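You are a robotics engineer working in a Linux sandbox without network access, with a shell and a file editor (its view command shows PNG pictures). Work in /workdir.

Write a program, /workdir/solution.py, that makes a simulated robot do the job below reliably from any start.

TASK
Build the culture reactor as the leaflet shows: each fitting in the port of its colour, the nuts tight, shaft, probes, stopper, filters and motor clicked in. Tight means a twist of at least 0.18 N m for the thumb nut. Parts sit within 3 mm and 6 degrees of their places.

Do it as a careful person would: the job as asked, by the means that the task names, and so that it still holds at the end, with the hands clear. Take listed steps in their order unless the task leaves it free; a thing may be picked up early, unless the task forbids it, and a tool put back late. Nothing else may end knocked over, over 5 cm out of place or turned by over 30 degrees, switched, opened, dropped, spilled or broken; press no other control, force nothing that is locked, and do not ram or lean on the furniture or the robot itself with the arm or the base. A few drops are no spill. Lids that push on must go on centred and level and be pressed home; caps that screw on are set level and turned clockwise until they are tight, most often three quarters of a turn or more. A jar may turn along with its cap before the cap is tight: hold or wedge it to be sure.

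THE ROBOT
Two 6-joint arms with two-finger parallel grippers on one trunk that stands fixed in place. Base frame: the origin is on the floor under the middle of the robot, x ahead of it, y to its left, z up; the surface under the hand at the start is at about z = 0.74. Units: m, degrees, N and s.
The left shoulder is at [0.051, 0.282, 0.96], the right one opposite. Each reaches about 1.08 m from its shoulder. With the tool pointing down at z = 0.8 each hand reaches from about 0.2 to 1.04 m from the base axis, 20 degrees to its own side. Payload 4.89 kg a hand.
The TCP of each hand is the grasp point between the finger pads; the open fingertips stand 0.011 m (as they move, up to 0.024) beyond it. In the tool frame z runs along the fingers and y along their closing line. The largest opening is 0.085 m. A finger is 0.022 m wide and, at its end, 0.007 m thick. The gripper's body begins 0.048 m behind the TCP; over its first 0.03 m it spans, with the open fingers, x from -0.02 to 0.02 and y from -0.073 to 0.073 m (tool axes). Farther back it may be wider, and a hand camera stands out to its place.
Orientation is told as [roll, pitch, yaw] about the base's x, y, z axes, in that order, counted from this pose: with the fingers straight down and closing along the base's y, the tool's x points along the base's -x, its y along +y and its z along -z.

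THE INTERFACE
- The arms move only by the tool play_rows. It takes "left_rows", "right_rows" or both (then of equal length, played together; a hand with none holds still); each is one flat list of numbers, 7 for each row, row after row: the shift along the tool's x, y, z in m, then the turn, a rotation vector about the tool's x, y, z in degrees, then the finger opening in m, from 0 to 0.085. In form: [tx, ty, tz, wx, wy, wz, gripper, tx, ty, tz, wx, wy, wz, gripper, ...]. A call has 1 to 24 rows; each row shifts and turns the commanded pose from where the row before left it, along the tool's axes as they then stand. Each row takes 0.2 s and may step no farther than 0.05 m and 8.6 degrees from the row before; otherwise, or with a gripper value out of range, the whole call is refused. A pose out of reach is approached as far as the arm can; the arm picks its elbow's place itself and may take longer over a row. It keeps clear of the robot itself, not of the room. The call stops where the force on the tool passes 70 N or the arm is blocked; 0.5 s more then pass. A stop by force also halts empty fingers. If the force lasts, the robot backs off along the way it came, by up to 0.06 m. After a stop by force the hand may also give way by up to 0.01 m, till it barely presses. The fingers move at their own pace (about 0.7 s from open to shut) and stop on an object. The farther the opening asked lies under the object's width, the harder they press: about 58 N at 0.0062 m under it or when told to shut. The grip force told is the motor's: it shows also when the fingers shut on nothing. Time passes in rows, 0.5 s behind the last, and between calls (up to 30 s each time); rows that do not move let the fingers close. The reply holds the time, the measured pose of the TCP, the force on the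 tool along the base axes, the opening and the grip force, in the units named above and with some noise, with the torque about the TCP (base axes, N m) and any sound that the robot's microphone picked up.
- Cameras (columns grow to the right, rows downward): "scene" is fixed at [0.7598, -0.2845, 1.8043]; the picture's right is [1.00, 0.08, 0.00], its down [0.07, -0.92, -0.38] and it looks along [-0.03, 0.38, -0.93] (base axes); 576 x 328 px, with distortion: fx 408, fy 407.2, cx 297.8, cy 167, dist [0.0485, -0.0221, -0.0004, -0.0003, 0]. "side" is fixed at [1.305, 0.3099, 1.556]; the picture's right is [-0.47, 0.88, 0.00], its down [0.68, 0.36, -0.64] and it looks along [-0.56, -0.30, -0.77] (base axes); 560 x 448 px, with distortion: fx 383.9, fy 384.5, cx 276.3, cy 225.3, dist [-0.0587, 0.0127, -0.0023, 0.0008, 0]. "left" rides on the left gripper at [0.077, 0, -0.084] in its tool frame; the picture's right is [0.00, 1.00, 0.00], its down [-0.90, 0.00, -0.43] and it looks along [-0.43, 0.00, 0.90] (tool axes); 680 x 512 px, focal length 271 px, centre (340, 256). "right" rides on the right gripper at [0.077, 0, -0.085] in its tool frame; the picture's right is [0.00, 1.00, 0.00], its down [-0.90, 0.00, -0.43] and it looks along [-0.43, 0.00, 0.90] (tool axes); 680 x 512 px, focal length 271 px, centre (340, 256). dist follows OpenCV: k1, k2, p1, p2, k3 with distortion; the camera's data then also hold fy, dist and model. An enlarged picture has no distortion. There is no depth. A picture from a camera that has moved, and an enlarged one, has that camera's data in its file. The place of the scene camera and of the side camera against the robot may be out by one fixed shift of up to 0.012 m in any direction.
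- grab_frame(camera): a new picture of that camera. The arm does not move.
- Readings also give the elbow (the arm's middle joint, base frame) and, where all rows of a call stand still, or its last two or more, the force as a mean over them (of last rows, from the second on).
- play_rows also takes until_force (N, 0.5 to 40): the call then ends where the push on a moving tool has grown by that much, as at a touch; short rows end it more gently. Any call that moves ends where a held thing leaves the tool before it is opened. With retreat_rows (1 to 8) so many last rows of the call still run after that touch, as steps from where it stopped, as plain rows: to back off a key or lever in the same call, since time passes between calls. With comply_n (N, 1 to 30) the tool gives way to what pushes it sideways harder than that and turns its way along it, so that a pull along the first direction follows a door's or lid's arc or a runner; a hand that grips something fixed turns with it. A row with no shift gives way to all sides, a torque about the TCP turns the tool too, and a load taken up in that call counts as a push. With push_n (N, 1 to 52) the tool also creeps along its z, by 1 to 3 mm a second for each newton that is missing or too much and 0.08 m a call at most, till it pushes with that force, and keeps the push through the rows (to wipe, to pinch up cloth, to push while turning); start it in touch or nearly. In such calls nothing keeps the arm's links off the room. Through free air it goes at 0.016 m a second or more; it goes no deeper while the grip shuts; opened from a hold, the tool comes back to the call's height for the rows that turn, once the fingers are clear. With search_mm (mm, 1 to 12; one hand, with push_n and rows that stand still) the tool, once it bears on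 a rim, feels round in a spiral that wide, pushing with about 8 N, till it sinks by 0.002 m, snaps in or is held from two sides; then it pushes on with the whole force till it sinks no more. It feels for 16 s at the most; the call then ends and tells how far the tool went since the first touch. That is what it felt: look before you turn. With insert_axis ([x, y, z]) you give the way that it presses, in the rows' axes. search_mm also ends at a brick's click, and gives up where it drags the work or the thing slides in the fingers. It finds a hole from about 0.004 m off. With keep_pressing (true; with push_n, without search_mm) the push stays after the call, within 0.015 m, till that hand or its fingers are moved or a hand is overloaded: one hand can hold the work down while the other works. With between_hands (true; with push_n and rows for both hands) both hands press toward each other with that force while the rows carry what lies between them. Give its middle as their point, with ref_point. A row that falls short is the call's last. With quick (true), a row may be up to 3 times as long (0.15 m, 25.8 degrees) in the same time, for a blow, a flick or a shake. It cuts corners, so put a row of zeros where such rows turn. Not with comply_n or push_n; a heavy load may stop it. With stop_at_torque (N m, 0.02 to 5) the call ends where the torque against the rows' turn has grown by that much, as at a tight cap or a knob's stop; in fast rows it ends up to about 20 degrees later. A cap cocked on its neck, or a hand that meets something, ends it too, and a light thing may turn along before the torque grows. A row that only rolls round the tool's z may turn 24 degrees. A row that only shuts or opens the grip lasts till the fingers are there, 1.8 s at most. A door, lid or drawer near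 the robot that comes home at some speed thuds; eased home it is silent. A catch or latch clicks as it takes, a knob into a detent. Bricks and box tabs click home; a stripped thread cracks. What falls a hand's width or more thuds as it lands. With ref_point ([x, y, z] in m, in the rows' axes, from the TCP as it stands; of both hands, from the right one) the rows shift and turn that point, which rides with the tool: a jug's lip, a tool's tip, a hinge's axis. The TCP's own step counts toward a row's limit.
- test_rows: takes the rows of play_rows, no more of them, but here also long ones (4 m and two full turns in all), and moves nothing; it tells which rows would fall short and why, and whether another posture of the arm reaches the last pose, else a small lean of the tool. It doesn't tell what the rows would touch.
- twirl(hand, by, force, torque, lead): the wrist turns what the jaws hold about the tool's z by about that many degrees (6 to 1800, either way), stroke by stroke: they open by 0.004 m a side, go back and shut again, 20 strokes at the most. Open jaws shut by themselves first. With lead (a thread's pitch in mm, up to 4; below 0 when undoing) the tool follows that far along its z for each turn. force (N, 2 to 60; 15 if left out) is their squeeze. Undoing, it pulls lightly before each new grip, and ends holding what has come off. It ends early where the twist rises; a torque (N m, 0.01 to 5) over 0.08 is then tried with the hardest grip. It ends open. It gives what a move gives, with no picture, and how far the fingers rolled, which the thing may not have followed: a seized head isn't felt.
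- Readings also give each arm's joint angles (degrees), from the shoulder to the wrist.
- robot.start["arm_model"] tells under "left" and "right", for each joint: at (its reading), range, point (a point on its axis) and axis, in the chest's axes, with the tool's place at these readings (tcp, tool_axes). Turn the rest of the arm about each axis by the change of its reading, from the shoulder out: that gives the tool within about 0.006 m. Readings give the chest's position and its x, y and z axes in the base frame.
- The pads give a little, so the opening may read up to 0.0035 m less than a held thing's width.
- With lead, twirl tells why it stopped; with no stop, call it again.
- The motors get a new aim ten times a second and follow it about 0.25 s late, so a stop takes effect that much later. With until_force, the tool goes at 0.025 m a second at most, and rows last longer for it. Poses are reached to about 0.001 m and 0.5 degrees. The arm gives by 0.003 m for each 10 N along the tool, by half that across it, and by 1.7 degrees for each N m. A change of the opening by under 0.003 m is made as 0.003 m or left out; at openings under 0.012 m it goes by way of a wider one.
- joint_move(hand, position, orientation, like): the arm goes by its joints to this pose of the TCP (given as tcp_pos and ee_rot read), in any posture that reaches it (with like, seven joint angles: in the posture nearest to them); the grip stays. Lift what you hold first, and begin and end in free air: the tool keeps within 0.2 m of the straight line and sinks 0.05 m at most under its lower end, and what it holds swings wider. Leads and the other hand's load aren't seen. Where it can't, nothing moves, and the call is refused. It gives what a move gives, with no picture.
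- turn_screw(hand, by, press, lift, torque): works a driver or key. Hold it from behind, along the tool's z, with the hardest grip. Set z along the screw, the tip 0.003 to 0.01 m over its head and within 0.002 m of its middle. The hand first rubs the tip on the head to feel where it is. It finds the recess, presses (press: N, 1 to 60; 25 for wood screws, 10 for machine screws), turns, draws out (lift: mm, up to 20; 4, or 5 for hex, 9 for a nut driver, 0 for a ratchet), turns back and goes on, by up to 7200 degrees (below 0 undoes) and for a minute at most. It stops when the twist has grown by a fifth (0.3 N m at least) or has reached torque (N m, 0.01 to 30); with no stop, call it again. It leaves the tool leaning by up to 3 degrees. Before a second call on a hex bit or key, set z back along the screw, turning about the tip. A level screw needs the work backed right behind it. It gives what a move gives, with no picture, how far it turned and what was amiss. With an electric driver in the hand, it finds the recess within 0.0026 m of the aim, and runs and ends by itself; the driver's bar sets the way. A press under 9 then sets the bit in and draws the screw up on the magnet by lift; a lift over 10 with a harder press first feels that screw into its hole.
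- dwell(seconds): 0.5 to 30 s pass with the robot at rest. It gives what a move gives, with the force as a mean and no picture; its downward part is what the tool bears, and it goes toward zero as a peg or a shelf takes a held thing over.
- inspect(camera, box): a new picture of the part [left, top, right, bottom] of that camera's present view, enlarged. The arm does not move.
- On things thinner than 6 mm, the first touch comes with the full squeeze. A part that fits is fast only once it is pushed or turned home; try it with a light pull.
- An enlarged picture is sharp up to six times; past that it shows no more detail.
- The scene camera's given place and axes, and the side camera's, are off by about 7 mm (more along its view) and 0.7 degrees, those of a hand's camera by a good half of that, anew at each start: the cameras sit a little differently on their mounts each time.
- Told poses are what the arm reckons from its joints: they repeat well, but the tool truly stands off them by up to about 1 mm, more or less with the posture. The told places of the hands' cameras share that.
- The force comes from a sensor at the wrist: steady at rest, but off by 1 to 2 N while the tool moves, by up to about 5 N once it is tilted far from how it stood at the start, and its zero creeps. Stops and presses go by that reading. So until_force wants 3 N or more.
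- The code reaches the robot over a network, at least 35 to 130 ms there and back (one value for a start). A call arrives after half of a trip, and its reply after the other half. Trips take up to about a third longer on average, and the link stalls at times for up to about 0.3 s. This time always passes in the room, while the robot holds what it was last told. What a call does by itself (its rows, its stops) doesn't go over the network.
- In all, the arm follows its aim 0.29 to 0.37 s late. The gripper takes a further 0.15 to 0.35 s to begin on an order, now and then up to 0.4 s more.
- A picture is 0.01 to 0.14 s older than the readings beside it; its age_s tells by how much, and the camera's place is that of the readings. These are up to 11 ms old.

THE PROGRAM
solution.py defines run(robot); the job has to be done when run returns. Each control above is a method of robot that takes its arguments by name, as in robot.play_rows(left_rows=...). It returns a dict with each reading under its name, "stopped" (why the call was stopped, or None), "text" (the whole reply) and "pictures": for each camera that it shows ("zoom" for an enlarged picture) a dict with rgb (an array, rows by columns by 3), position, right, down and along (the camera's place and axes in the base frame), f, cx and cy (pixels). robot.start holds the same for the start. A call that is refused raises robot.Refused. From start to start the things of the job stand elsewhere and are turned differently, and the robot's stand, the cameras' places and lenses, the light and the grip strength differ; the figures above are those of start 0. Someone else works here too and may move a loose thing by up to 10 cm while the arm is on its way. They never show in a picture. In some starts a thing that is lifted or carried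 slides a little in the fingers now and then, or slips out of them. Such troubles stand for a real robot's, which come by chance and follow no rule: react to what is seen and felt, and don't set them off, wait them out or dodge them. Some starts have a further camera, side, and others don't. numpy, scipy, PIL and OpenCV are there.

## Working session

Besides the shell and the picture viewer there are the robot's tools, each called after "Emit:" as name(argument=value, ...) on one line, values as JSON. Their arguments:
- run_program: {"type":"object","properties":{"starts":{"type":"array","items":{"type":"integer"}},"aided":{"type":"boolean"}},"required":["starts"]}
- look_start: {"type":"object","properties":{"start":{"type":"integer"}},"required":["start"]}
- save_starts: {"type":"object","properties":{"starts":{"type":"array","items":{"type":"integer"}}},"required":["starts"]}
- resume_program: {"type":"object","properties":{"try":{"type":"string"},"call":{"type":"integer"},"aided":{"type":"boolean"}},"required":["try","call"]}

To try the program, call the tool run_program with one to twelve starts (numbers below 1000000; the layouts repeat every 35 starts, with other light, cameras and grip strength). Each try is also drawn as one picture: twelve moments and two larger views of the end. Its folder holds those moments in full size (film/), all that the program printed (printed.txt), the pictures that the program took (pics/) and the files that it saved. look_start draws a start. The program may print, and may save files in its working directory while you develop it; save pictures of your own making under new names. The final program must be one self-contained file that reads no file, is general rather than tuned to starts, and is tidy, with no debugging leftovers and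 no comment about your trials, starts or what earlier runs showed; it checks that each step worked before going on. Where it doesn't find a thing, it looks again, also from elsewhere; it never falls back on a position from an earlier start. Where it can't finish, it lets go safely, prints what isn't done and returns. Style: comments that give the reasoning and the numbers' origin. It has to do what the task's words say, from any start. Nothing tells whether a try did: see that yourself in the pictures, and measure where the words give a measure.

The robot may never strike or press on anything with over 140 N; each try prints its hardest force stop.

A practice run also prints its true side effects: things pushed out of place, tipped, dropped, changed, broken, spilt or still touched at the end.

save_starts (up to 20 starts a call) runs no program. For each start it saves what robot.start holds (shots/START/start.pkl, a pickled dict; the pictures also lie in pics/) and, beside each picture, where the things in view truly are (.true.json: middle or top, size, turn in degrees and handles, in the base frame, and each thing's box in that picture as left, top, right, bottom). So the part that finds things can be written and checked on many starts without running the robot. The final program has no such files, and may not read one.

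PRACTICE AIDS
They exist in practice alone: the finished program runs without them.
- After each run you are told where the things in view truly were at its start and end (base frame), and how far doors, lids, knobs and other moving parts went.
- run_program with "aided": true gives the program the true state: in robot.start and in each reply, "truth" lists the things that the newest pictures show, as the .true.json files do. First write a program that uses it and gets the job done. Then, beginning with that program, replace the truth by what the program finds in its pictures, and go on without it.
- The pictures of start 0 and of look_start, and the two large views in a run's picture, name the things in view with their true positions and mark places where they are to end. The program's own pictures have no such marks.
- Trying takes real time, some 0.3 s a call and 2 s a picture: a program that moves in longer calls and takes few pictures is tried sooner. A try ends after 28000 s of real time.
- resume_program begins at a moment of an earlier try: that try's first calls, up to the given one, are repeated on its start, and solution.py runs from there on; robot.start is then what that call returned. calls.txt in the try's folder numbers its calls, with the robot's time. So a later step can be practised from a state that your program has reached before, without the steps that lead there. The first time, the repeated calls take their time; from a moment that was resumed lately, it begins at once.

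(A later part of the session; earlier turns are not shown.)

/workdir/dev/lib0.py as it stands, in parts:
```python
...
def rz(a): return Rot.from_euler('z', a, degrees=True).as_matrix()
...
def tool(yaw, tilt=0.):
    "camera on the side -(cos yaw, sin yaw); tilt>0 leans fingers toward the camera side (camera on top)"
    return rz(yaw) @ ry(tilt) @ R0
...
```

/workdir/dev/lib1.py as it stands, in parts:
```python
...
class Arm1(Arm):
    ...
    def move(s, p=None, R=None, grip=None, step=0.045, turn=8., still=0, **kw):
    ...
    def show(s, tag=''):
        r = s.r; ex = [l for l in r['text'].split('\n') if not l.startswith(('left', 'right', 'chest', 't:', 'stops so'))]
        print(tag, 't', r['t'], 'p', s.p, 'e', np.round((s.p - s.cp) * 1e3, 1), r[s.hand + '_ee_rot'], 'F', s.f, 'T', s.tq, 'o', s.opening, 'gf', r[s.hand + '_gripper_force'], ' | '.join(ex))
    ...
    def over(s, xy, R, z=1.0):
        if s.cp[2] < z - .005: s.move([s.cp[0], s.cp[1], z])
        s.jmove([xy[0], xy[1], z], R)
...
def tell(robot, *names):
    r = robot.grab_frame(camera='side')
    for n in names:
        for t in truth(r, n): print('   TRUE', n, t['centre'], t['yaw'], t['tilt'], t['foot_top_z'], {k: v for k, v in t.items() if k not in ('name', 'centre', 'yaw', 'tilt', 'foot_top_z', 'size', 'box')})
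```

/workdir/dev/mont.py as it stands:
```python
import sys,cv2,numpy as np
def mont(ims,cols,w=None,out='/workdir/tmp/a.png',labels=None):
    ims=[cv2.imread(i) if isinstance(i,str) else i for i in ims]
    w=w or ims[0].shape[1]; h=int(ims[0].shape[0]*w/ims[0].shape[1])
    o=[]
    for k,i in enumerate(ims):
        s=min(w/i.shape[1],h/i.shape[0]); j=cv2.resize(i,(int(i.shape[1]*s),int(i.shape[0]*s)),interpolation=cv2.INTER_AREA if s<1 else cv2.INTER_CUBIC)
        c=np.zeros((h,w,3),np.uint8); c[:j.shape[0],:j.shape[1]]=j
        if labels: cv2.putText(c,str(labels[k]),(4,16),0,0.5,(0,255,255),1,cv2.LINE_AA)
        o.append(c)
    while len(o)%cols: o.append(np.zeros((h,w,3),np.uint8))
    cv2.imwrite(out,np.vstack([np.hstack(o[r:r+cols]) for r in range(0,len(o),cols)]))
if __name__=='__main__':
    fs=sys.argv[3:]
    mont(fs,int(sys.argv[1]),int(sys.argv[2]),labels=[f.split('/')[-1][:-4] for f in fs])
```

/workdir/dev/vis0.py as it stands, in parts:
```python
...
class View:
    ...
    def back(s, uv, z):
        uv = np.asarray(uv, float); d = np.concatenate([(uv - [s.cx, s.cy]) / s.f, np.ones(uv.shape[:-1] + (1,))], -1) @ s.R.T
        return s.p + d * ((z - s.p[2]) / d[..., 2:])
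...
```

View /workdir/tmp/a.png

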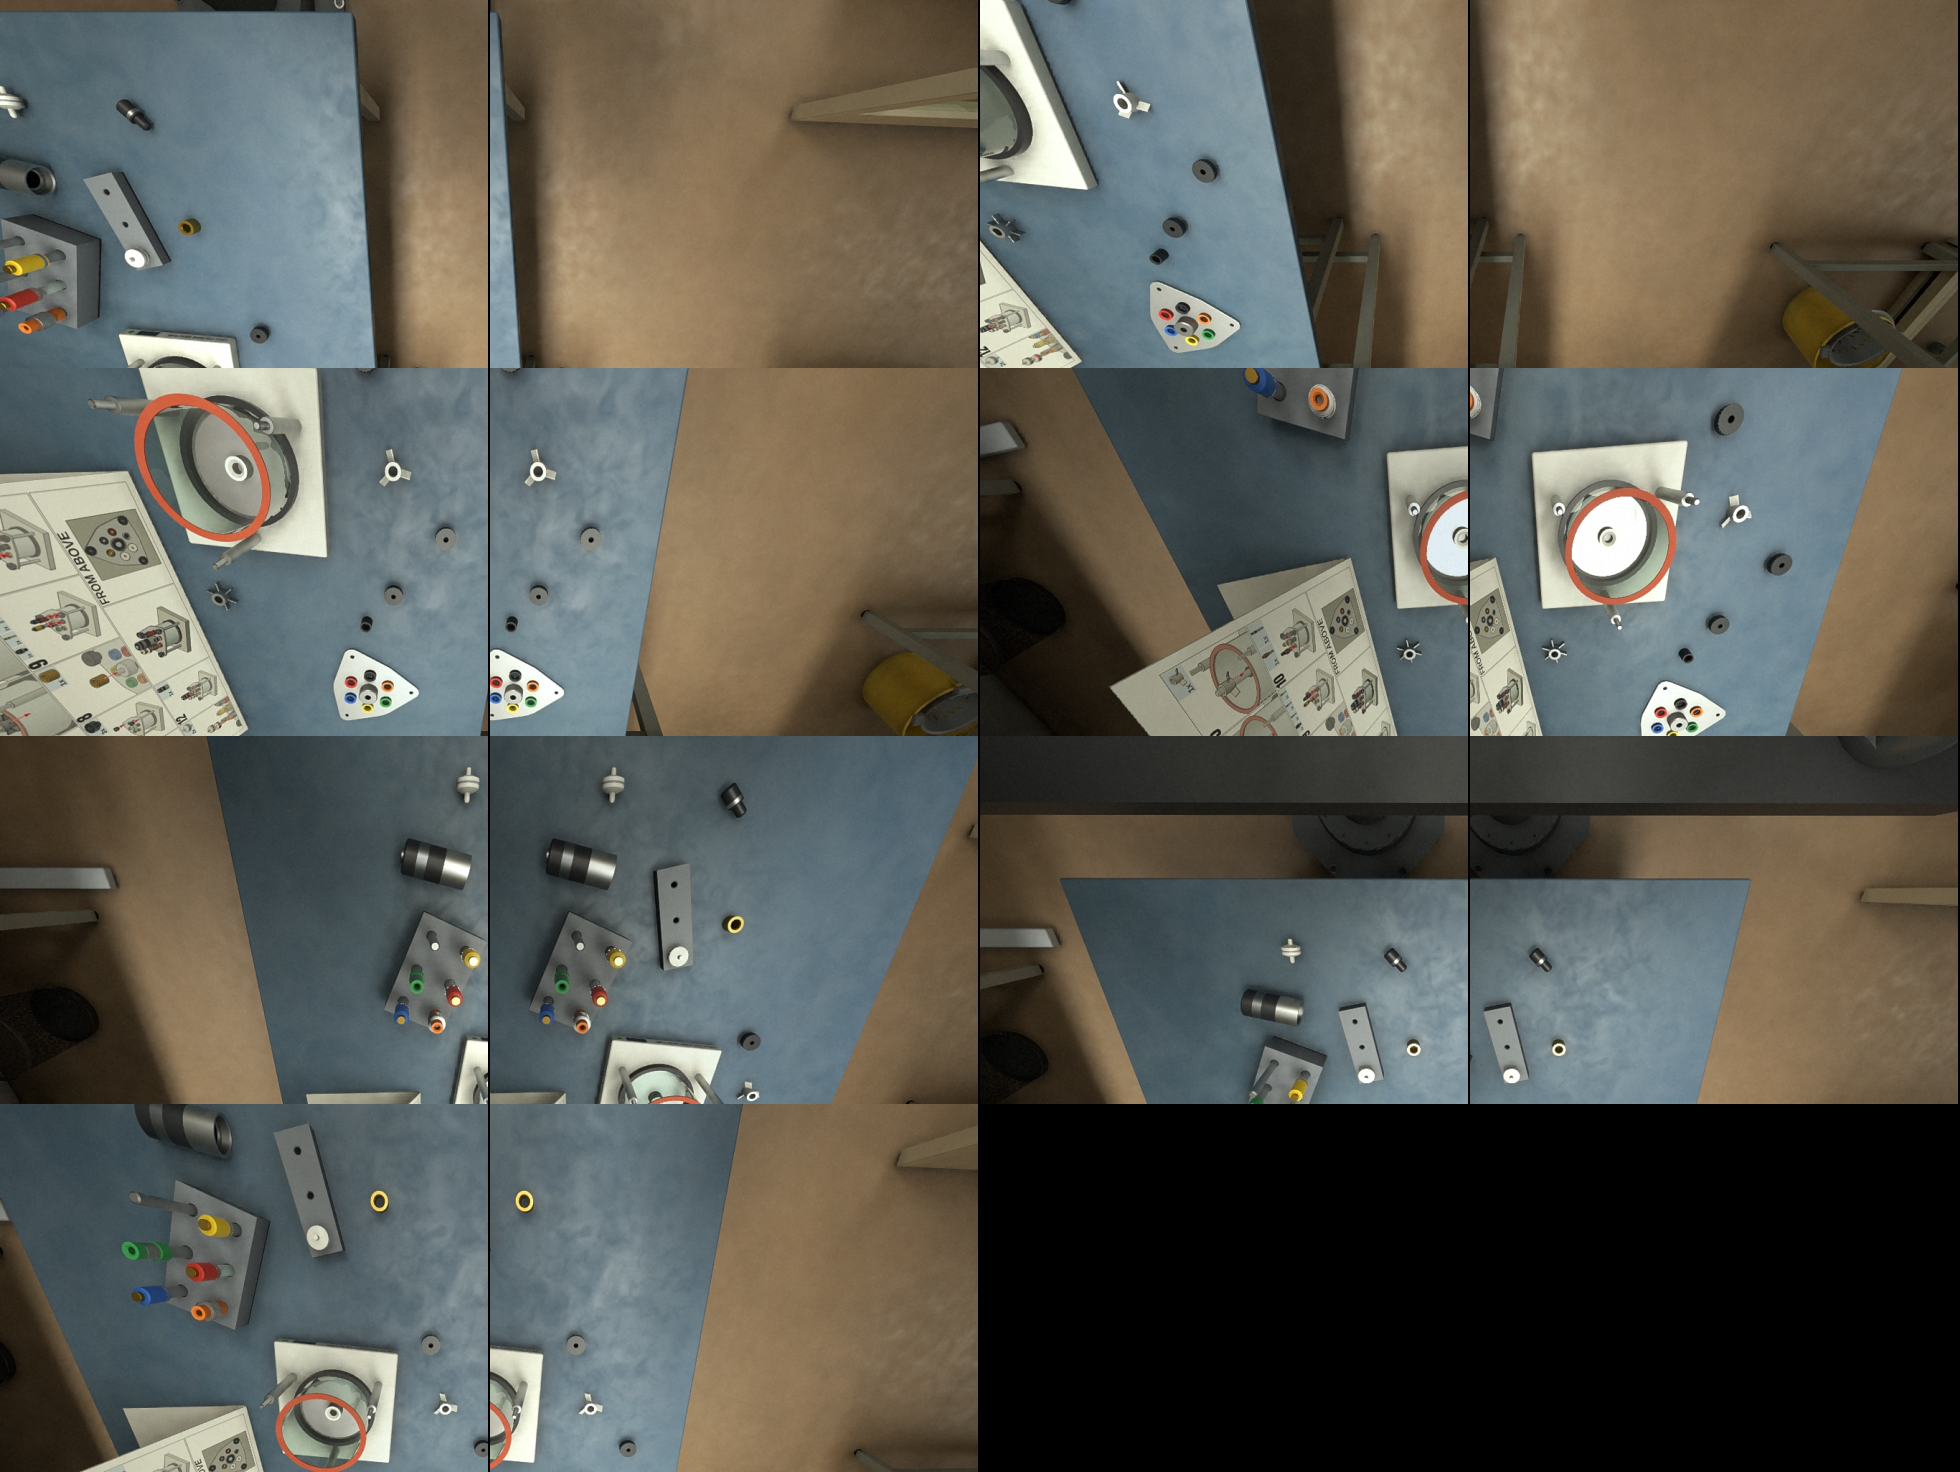

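```bash
cd /workdir/dev; python3 -c "
import pickle
from mont import mont
ims=[]
for s in (16,22):
    log=pickle.load(open('/workdir/data/ov_%d.pkl'%s,'rb'))['log']
    ims+=[l['pic']['rgb'][:,:,::-1] for l in [log[i] for i in (4,5,6,7,8,9,12,13)]]
mont(ims,4,490,'/workdir/tmp/a.png')
import glob,cv2
fs=[glob.glob('/workdir/shots/%d/pics/*scene.png'%s)[0] for s in range(35)]
mont([cv2.imread(f)[40:328,60:520] for f in fs],5,400,'/workdir/tmp/b.png',labels=list(range(35)))
"
```

```text
(no output)
```

View /workdir/tmp/a.png

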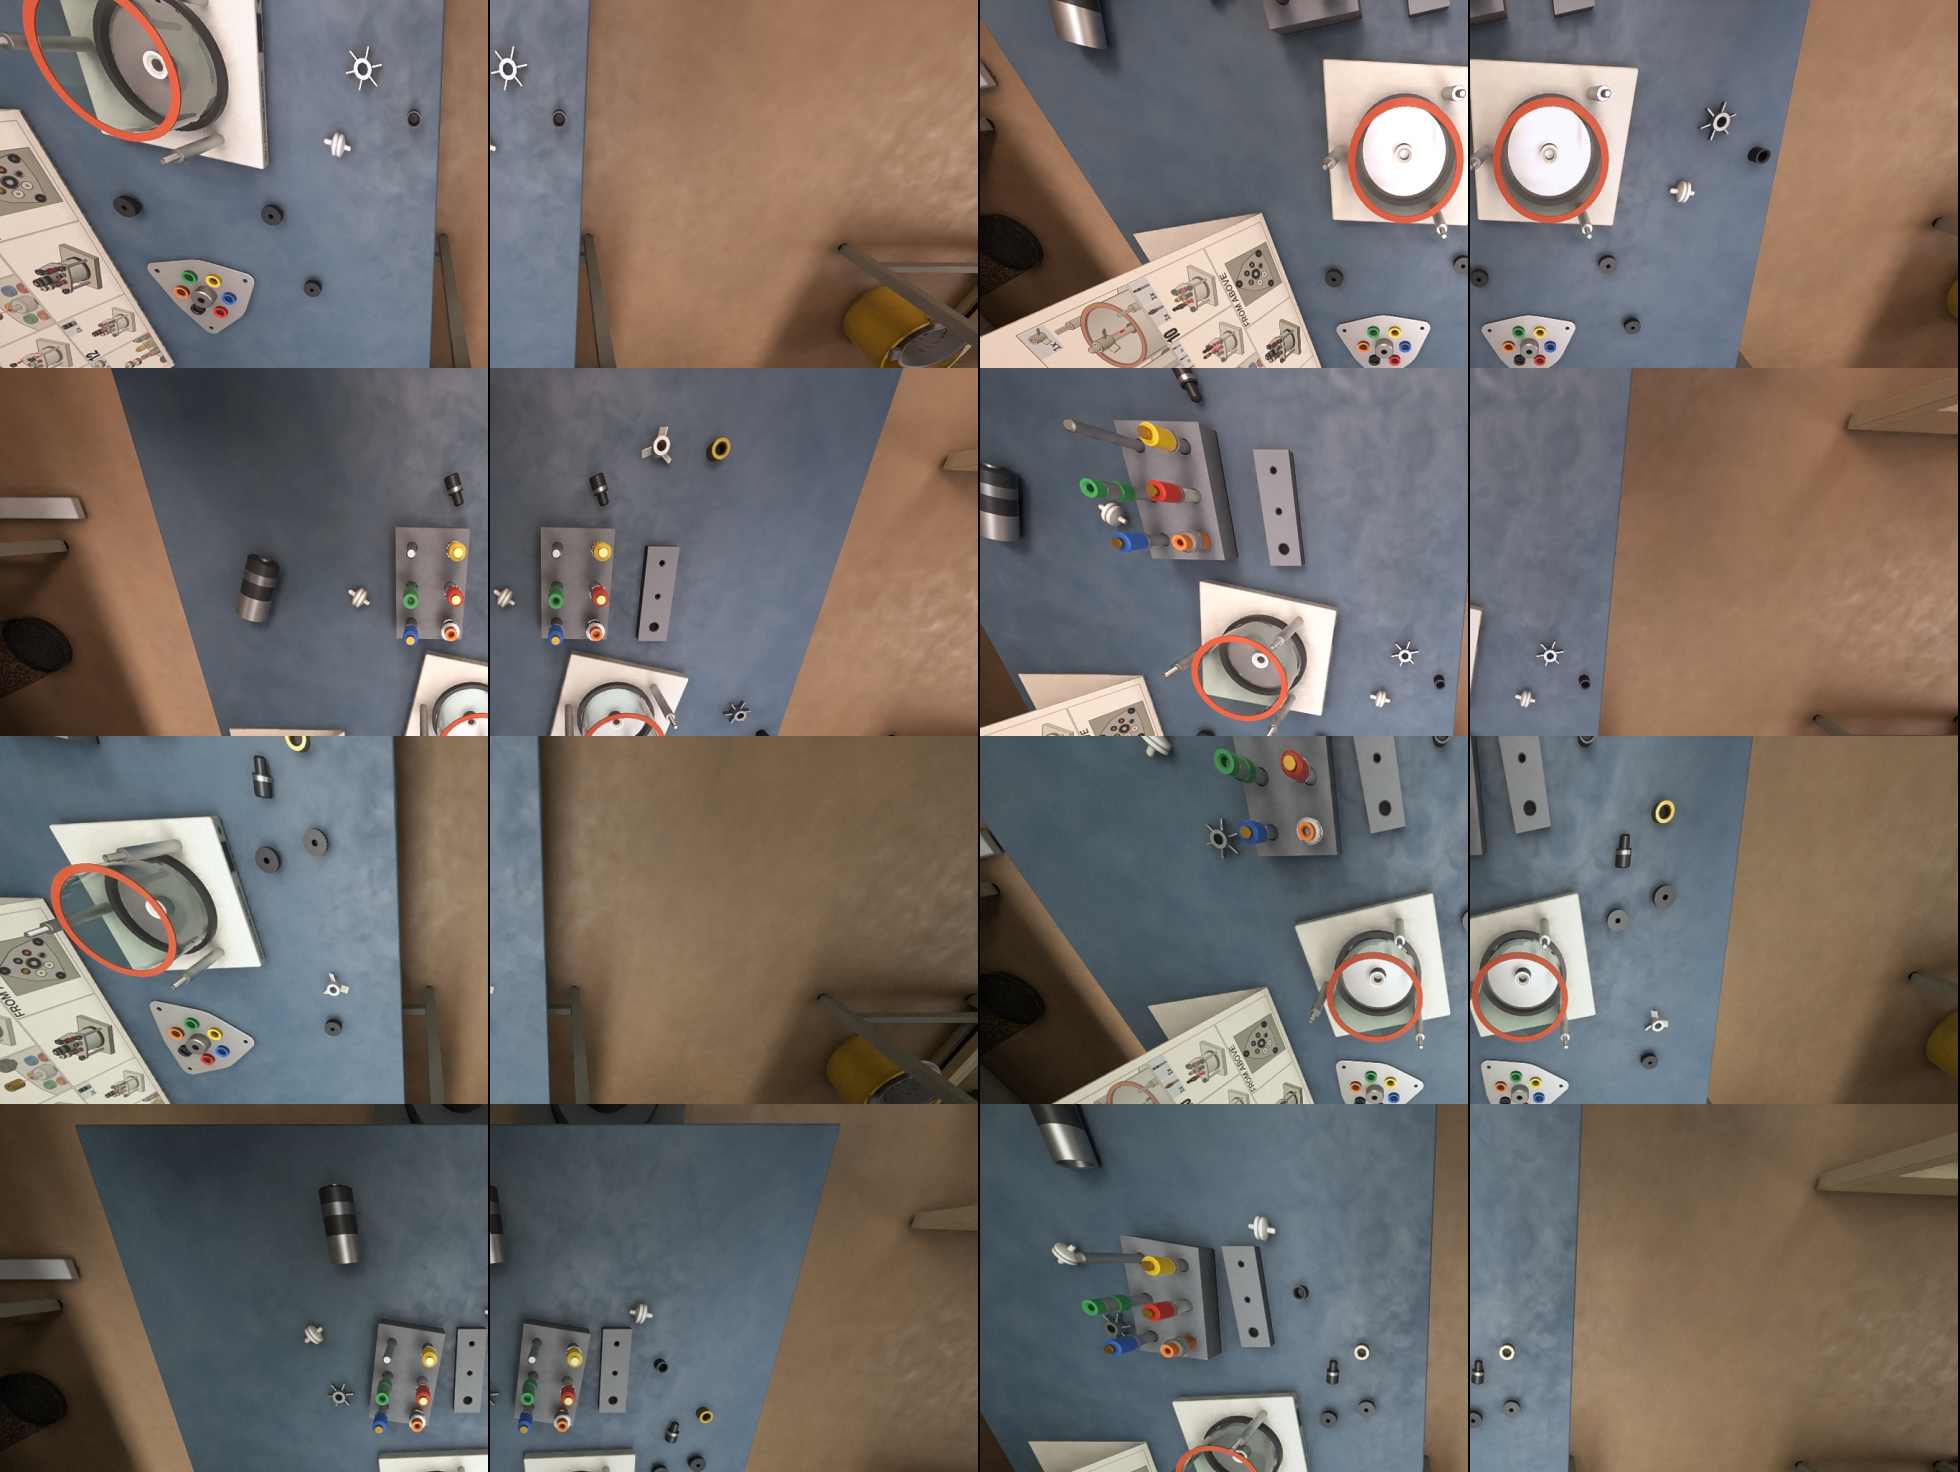

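View /workdir/tmp/b.png

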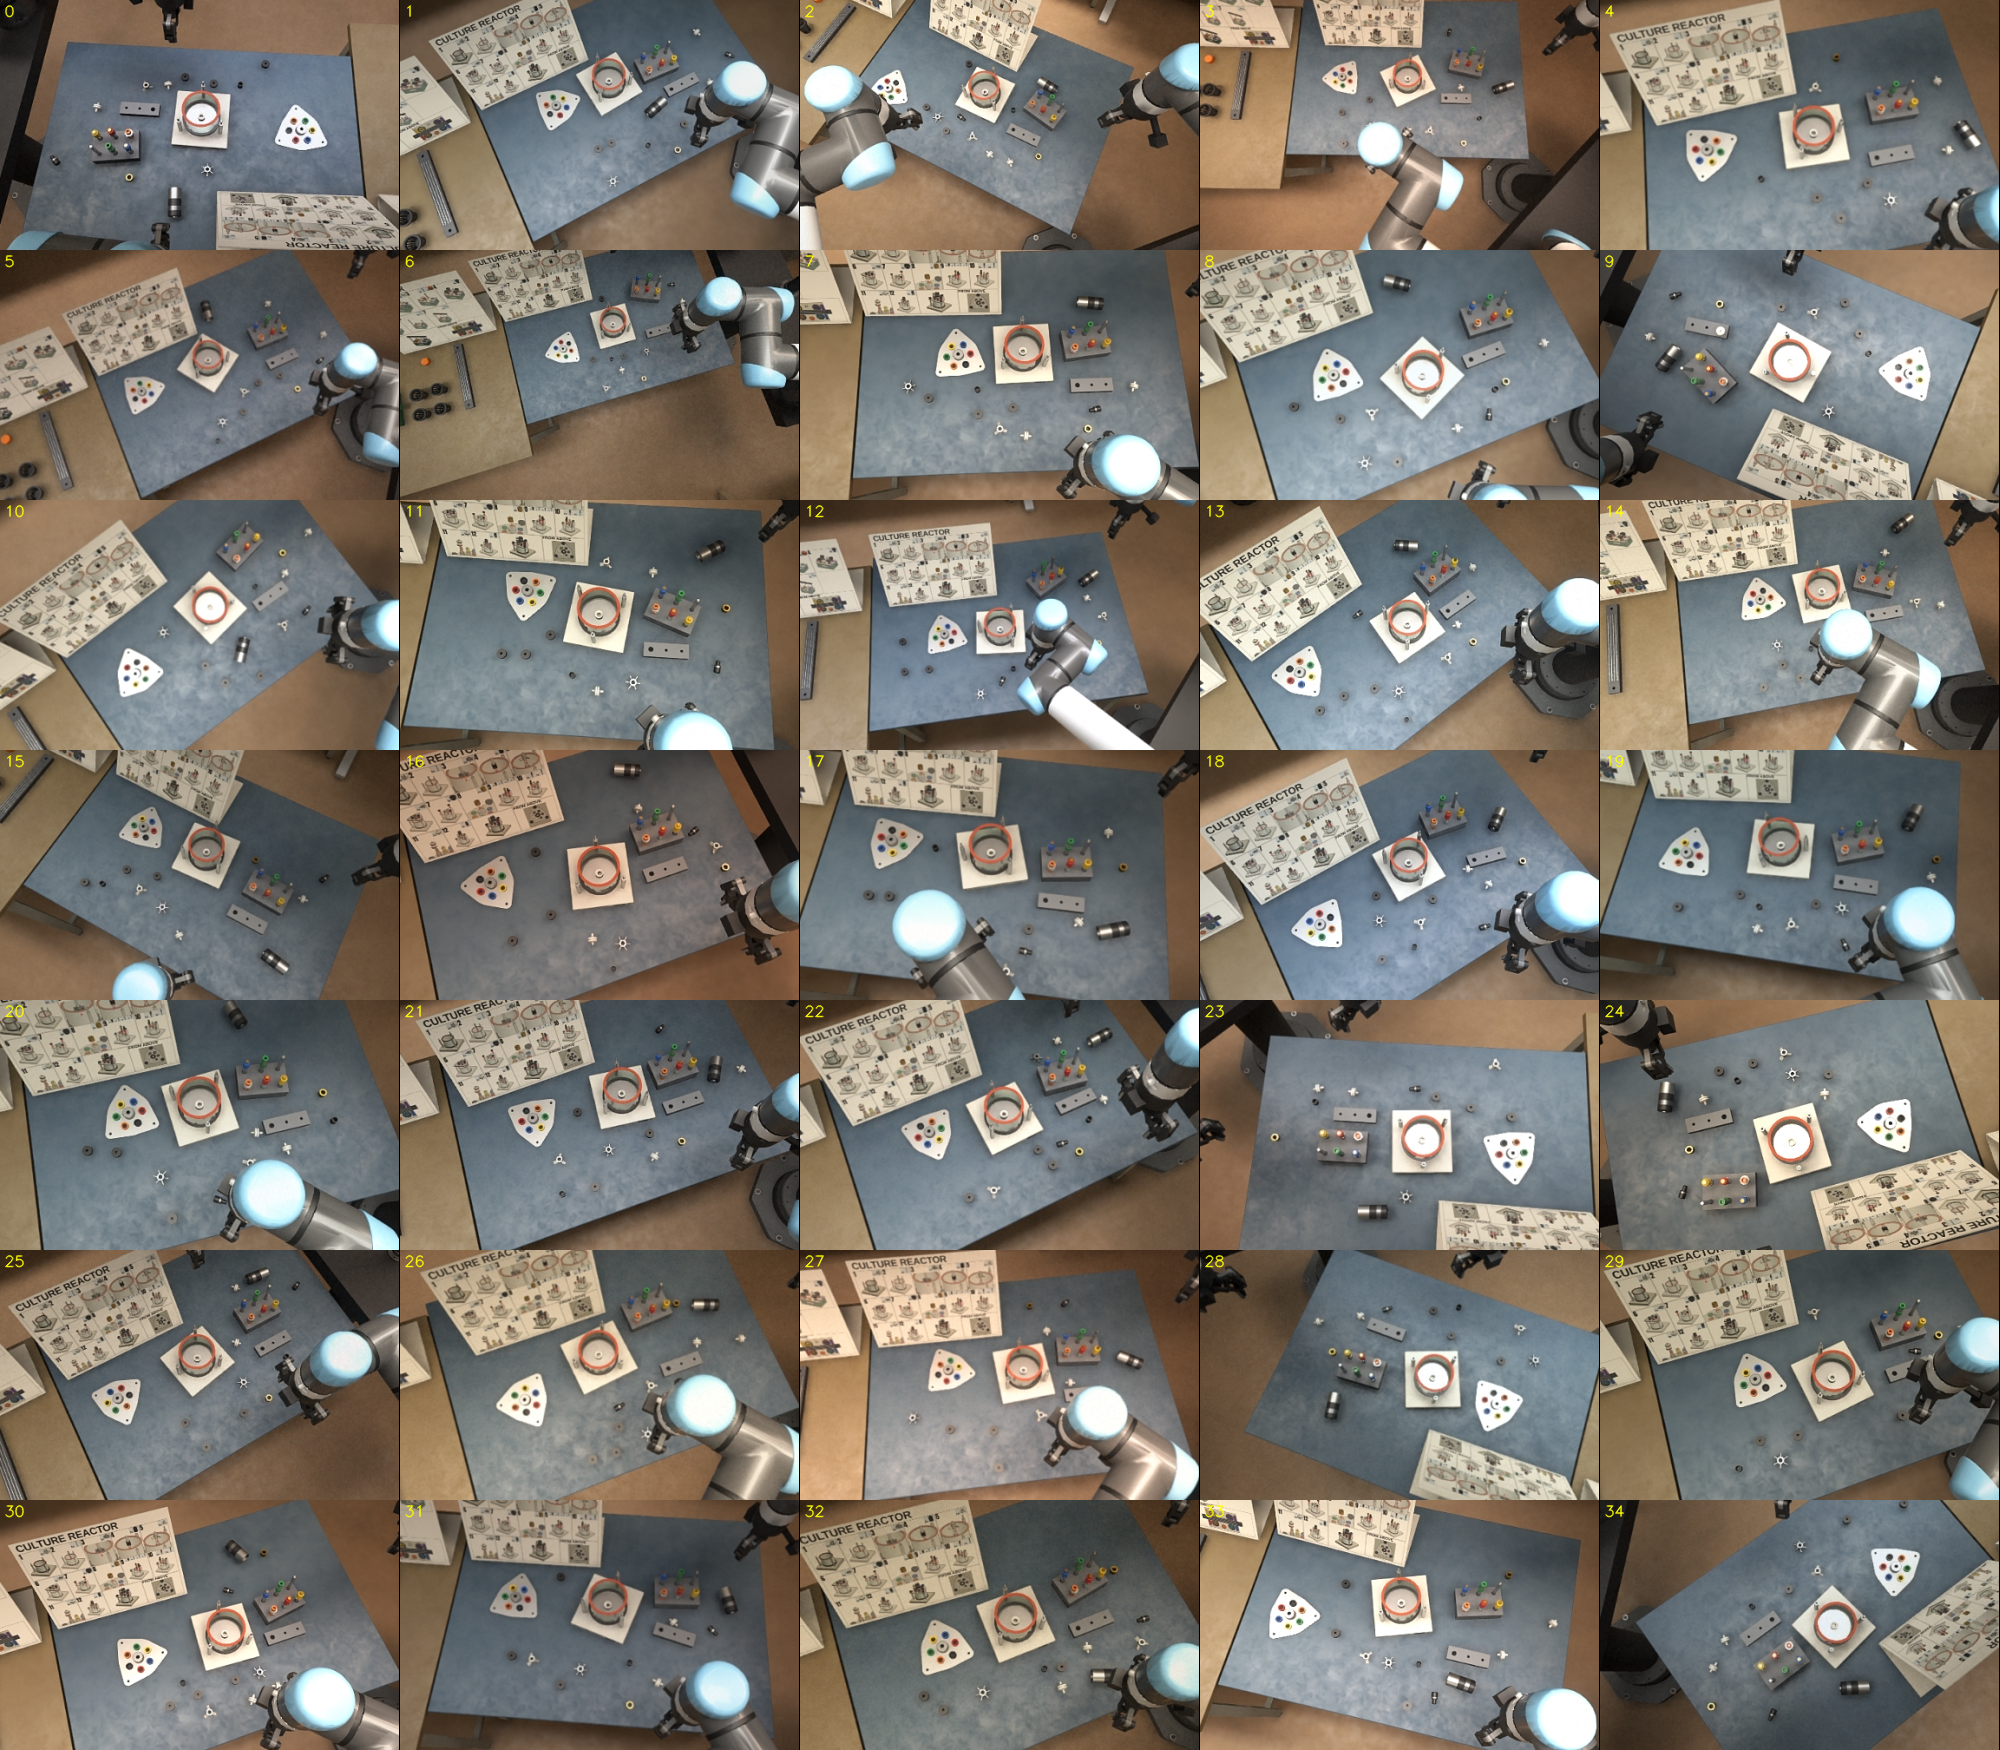

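```bash
cd /workdir/dev; df -h /workdir | tail -1; du -sh ../runs; cat > tr.py <<'E'
import json,glob
def truth(s):
    out={}
    for f in glob.glob('/workdir/shots/%d/pics/*.true.json'%s):
        t=json.load(open(f)); t=t if isinstance(t,list) else t.get('things',t)
        for x in t: out[(x['name'],tuple(x['centre']))]=x
    return list(out.values())
E
python3 -c "
from tr import *
import numpy as np
for s in range(35):
    t=truth(s); g=lambda n:[x for x in t if x['name']==n]
    d=lambda p:'%.2f/%.2f'%(np.hypot(p[0]-.06,p[1]-.42),np.hypot(p[0]-.06,p[1]+.42))
    b=g('reactor base')[0]; 
    print(s,b['centre'][:2],b['yaw'],d(b['centre']),'plate',d(g('head plate')[0]['centre']),'oxy',[d(x['centre']) for x in g('oxygen probe')],'shaft',[d(x['centre']) for x in g('stirrer shaft')])
for x in truth(4): print(x['name'],x['centre'],x['yaw'])
"
python3 -c "
import pickle,cv2
from mont import mont
log=pickle.load(open('/workdir/data/ov_9.pkl','rb'))['log']
mont([log[i]['pic']['rgb'][:,:,::-1] for i in (4,6,12,2)]+[l['pic']['rgb'][:,:,::-1] for l in log[14:16]],3,680,'/workdir/tmp/a.png')
"
```

```text
/dev/vda        252G  1.9G   80G   3% /
160M	../runs
0 [0.712, 0.087] -1.0 0.73/0.83 plate 1.04/1.09 oxy ['0.64/0.59'] shaft ['0.59/0.52']
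1 [0.922, 0.058] -131.0 0.93/0.99 plate 1.03/1.17 oxy ['0.90/0.86'] shaft ['0.88/0.77']
2 [0.838, 0.103] -135.0 0.84/0.94 plate 0.92/1.28 oxy ['0.86/0.77'] shaft ['0.83/0.68']
3 [0.834, 0.179] -18.0 0.81/0.98 plate 0.99/1.27 oxy ['0.84/0.80'] shaft ['0.81/0.71']
4 [0.888, 0.058] 133.0 0.90/0.96 plate 1.06/1.26 oxy ['0.92/0.80'] shaft ['0.91/0.71']
5 [0.904, 0.2] -13.0 0.87/1.05 plate 1.03/1.31 oxy ['0.82/0.84'] shaft ['0.79/0.75']
6 [0.715, -0.07] 180.0 0.82/0.74 plate 1.02/1.00 oxy ['0.82/0.53'] shaft ['0.74/0.47']
7 [0.818, 0.192] -133.0 0.79/0.97 plate 0.91/1.17 oxy ['0.78/0.84'] shaft ['0.77/0.75']
8 [0.817, 0.258] 159.0 0.77/1.02 plate 1.01/1.26 oxy ['0.80/0.83'] shaft ['0.78/0.74']
9 [0.723, 0.031] -96.0 0.77/0.80 plate 1.05/1.15 oxy ['0.75/0.57'] shaft ['0.67/0.52']
10 [0.833, 0.088] -126.0 0.84/0.92 plate 0.99/1.25 oxy ['0.92/0.82'] shaft ['0.92/0.74']
11 [0.869, 0.128] 38.0 0.86/0.98 plate 1.01/1.20 oxy ['0.86/0.83'] shaft ['0.82/0.74']
12 [0.784, 0.159] -50.0 0.77/0.93 plate 0.90/1.14 oxy ['0.90/0.82'] shaft ['0.93/0.77']
13 [0.792, 0.122] 134.0 0.79/0.91 plate 1.03/1.26 oxy ['0.86/0.80'] shaft ['0.85/0.71']
14 [0.818, 0.116] -132.0 0.82/0.93 plate 0.93/1.15 oxy ['0.82/0.79'] shaft ['0.77/0.70']
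15 [0.915, 0.043] -131.0 0.93/0.97 plate 1.04/1.20 oxy ['0.89/0.80'] shaft ['0.87/0.71']
16 [0.698, -0.035] 168.0 0.78/0.75 plate 1.07/0.98 oxy ['0.73/0.57'] shaft ['0.67/0.49']
17 [0.897, 0.049] -29.0 0.92/0.96 plate 1.06/1.24 oxy ['0.89/0.81'] shaft ['0.89/0.73']
18 [0.863, 0.089] 44.0 0.87/0.95 plate 1.03/1.28 oxy ['0.94/0.85'] shaft ['0.91/0.76']
19 [0.926, 0.126] 138.0 0.91/1.02 plate 1.03/1.28 oxy ['0.90/0.88'] shaft ['0.91/0.81']
20 [0.829, 0.14] 49.0 0.82/0.95 plate 0.95/1.15 oxy ['0.83/0.82'] shaft ['0.80/0.73']
21 [0.89, 0.155] -141.0 0.87/1.01 plate 1.04/1.29 oxy ['0.87/0.89'] shaft ['0.85/0.80']
22 [0.787, -0.085] -178.0 0.89/0.80 plate 1.09/0.99 oxy ['0.80/0.60'] shaft ['0.73/0.53']
23 [0.826, 0.112] -131.0 0.83/0.93 plate 0.99/1.20 oxy ['0.83/0.77'] shaft ['0.82/0.69']
24 [0.719, -0.004] -178.0 0.78/0.78 plate 1.02/1.00 oxy ['0.75/0.60'] shaft ['0.67/0.53']
25 [0.715, -0.011] -80.0 0.78/0.77 plate 1.05/1.02 oxy ['0.67/0.55'] shaft ['0.61/0.48']
26 [0.876, 0.104] -38.0 0.88/0.97 plate 0.96/1.20 oxy ['0.93/0.87'] shaft ['0.92/0.78']
27 [0.834, 0.155] -130.0 0.82/0.96 plate 0.97/1.20 oxy ['0.85/0.84'] shaft ['0.82/0.75']
28 [0.851, 0.085] -113.0 0.86/0.94 plate 0.97/1.15 oxy ['0.88/0.80'] shaft ['0.88/0.72']
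29 [0.784, 0.177] -128.0 0.76/0.94 plate 0.94/1.15 oxy ['0.81/0.77'] shaft ['0.79/0.68']
30 [0.804, 0.11] -138.0 0.81/0.91 plate 0.95/1.17 oxy ['0.82/0.78'] shaft ['0.83/0.70']
31 [0.89, 0.051] -154.0 0.91/0.95 plate 1.07/1.24 oxy ['0.95/0.83'] shaft ['0.94/0.75']
32 [0.803, 0.209] -135.0 0.77/0.97 plate 0.91/1.19 oxy ['0.76/0.81'] shaft ['0.76/0.72']
33 [0.911, 0.208] -116.0 0.88/1.06 plate 1.00/1.37 oxy ['0.87/0.90'] shaft ['0.87/0.82']
34 [0.816, 0.159] 53.0 0.80/0.95 plate 0.92/1.20 oxy ['0.77/0.82'] shaft ['0.75/0.73']
reactor base [0.888, 0.058, 0.806] 133.0
steel impeller [0.615, 0.091, 0.75] 9.0
spacer sleeve [0.939, 0.242, 0.75] 25.0
plastic impeller [0.967, -0.075, 0.75] 180.0
drive coupling [0.972, -0.195, 0.749] -47.0
head plate [1.107, 0.273, 0.752] 28.0
air pipe [0.768, -0.163, 0.804] -136.0
vent condenser [0.768, -0.096, 0.787] -136.0
stirrer shaft [0.735, -0.194, 0.804] -136.0
thumb nut [0.69, 0.086, 0.749] 126.0
thumb nut [0.782, 0.197, 0.749] -55.0
thumb nut [0.7, 0.206, 0.749] 140.0
acidity probe [0.735, -0.128, 0.799] -136.0
oxygen probe [0.801, -0.131, 0.799] -136.0
temperature probe [0.701, -0.16, 0.794] -136.0
blanking stopper [0.515, 0.051, 0.749] -146.0
```

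View /workdir/tmp/a.png

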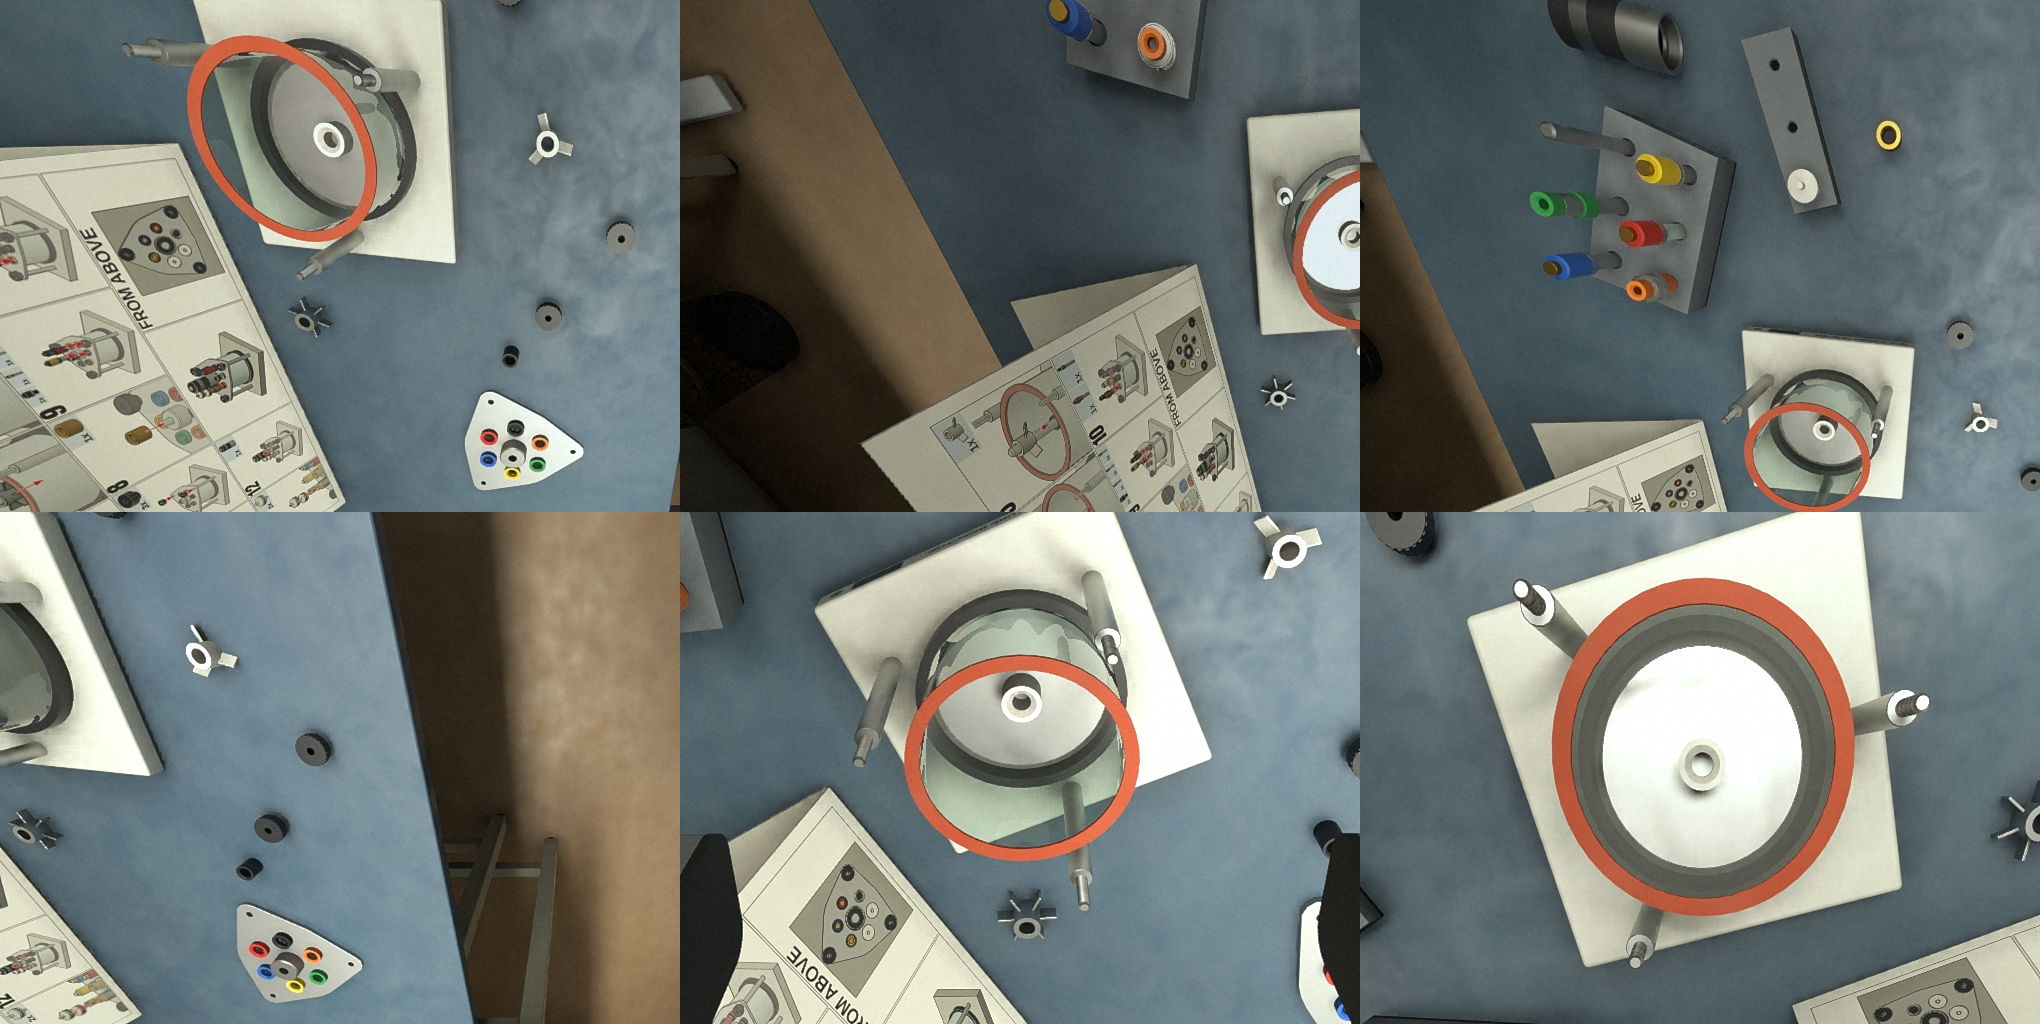

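```bash
cd /workdir/dev; python3 -c "
import pickle
from vis0 import *
log=pickle.load(open('/workdir/data/ov_9.pkl','rb'))['log']
V={i:View(log[i]['pic']) for i in (4,6,12)}
f=[V[4].back([179,144],.74),V[6].back([516,265],.74),V[12].back([343,421],.74)]; print(f)
b=[V[6].back([332,302],.74),V[12].back([171,424],.74)]; print(b)
g=V[4].back([345,501],.74); print(g,np.linalg.norm(g-f[0]))
u=(g-f[0])/np.linalg.norm(g-f[0]); n=np.cross(u,[0,0,1])
print('back',(b[0]-f[1])@u,(b[0]-f[1])@n)
for z in (.9,.95,.98,1.0,1.02,1.05):
    p=V[6].back([180,444],z); print(z,(p-f[1])@u,(p-f[1])@n)
"
cat > /workdir/solution.py <<'E'
import sys, faulthandler; sys.path.insert(0, '/workdir/dev')
faulthandler.dump_traceback_later(400, exit=True)
from lib1 import *
def run(robot):
    L = Arm1(robot, 'left'); C = np.array(truth(robot.start, 'reactor base')[0]['centre'][:2]); tell(robot, 'reactor base')
    xy = C + [.0525, 0]
    L.over(xy, tool(90), 1.0); L.move([*xy, .89], grip=.022); L.move([*xy, .85], step=.01, until_force=8); L.show('down')
    L.move(grip=0.); L.show('grip')
    for k in range(4):
        L.move(L.cp + [.022, 0, 0], step=.005); L.show('drag')
    tell(robot, 'reactor base')
    L.move(L.cp + [0, .02, 0], rz(15) @ L.cR, step=.003, turn=2); L.show('turn')
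    L.move(L.cp + [-.01, .02, 0], rz(25) @ L.cR, step=.003, turn=2); L.show('turn')
    L.move(grip=.022); L.move(L.cp + [0, 0, .12]); tell(robot, 'reactor base')
E
```

```text
[array([ 0.72830433, -0.1171972 ,  0.74      ]), array([ 0.7297882 , -0.11437704,  0.74      ]), array([ 0.73011061, -0.11597855,  0.74      ])]
[array([ 0.73278752, -0.30563659,  0.74      ]), array([ 0.73386245, -0.30989547,  0.74      ])]
[ 1.15011833 -0.10832709  0.74      ] 0.4219072536474687
back -0.0010223536257466558 0.19128033512199258
0.9 0.04809294603014674 0.2703016661864032
0.95 0.024520901335923165 0.21231426182111263
0.98 0.01037767451938896 0.17752181920193816
1.0 0.0009488566416994893 0.1543268574558219
1.02 -0.008479961235989982 0.13113189570970563
1.05 -0.02262318805252419 0.0963394530905312
```

Emit:
run_program(starts=[0], aided=true)

```text
start 0: the program ran to its end; ended at 25 s after 15 calls; force stops 0; side effects: none; picture: runs/010_start0/film.png
truly, at the start (base frame, m): reactor base middle [0.712, 0.087, 0.806], turned -1.0 degrees; steel impeller middle [0.74, -0.07, 0.75], turned -89.0 degrees; spacer sleeve middle [0.83, 0.215, 0.75], turned 26.0 degrees; plastic impeller middle [0.528, 0.193, 0.75], turned 4.0 degrees; drive coupling middle [0.512, -0.107, 0.749], turned 177.0 degrees; head plate middle [1.033, 0.065, 0.752], turned -116.0 degrees; air pipe middle [0.467, -0.042, 0.804], turned -173.0 degrees; vent condenser middle [0.507, 0.011, 0.787], turned -173.0 degrees; stirrer shaft middle [0.422, -0.048, 0.804], turned -173.0 degrees; thumb nut middle [0.648, 0.232, 0.749], turned -79.0 degrees; thumb nut middle [0.911, 0.295, 0.749], turned -115.0 degrees; thumb nut middle [0.744, 0.214, 0.749], turned 106.0 degrees;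 acidity probe middle [0.461, 0.005, 0.799], turned -173.0 degrees; oxygen probe middle [0.513, -0.036, 0.799], turned -173.0 degrees; temperature probe middle [0.415, -0.001, 0.794], turned -173.0 degrees; blanking stopper middle [0.28, -0.067, 0.749], turned -132.0 degrees
truly, at the end (base frame, m): reactor base middle [0.799, 0.098, 0.806], turned 23.0 degrees; steel impeller middle [0.74, -0.07, 0.75], turned -89.0 degrees; spacer sleeve middle [0.829, 0.217, 0.75], turned 24.0 degrees; plastic impeller middle [0.528, 0.193, 0.75], turned 4.0 degrees; drive coupling middle [0.512, -0.107, 0.749], turned 177.0 degrees; head plate middle [1.033, 0.065, 0.752], turned -116.0 degrees; air pipe middle [0.467, -0.042, 0.804], turned -173.0 degrees; vent condenser middle [0.507, 0.011, 0.787], turned -173.0 degrees; stirrer shaft middle [0.422, -0.048, 0.804], turned -173.0 degrees; thumb nut middle [0.648, 0.232, 0.749], turned -79.0 degrees; thumb nut middle [0.911, 0.295, 0.749], turned -115.0 degrees; thumb nut middle [0.744, 0.214, 0.749], turned 106.0 degrees; acidity probe middle [0.461, 0.005, 0.799], turned -173.0 degrees; oxygen probe middle [0.513, -0.036, 0.799], turned -173.0 degrees; temperature probe middle [0.415, -0.001, 0.794], turned -173.0 degrees; blanking stopper middle [0.28, -0.067, 0.749], turned -132.0 degrees
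   TRUE reactor base [0.712, 0.087, 0.806] -1.0 0 [0.74, 0.872] {}
down t 7.3 p [0.7646 0.0869 0.8499] e [ 0.1 -0.1 -0.1] [0.0, 0.0, 90.0] F [-0.1  0.1  0.5] T [-0.01 -0.02  0.01] o 0.0223 gf 0.1 
grip t 8.8 p [0.7645 0.0869 0.8498] e [ 0.  -0.1 -0.2] [0.6, 0.0, 90.4] F [ 0.4 -0.6  0.9] T [0.02 0.37 0.24] o 0.0076 gf 57.7 
drag t 10.5 p [0.7816 0.0859 0.8494] e [-4.9 -1.1 -0.6] [0.7, 0.0, 89.9] F [-13.4   0.7   1.3] T [0.09 0.34 0.  ] o 0.0076 gf 57.5 
drag t 12.3 p [0.804  0.0859 0.849 ] e [-4.5 -1.1 -1. ] [0.7, 0.0, 89.9] F [-12.4   0.3   0.5] T [-0.15  0.28  0.  ] o 0.0076 gf 57.3 
drag t 14.0 p [0.8262 0.0862 0.8484] e [-4.3 -0.8 -1.6] [0.7, 0.0, 89.9] F [-13.2   0.2   0.3] T [-0.01  0.25  0.04] o 0.0076 gf 57.2 
drag t 15.7 p [0.8488 0.0868 0.8483] e [-3.7 -0.2 -1.7] [0.7, 0.0, 90.0] F [-12.   -0.2  -0.1] T [0.03 0.15 0.04] o 0.0076 gf 58.0 
   TRUE reactor base [0.797, 0.087, 0.806] -2.0 0 [0.74, 0.872] {}
turn t 18.1 p [0.8519 0.1052 0.8478] e [-0.6 -1.8 -2.2] [0.9, -0.1, 104.1] F [ 2.  -5.1  0.2] T [ 0.04  0.29 -0.37] o 0.0076 gf 57.3 
turn t 21.5 p [0.8411 0.1274 0.8474] e [-1.4  0.4 -2.6] [0.9, -0.3, 127.6] F [-4.7  3.9  0.4] T [-0.32  0.36 -1.24] o 0.0059 gf 56.7 
   TRUE reactor base [0.799, 0.098, 0.806] 23.0 0 [0.74, 0.872] {}
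```

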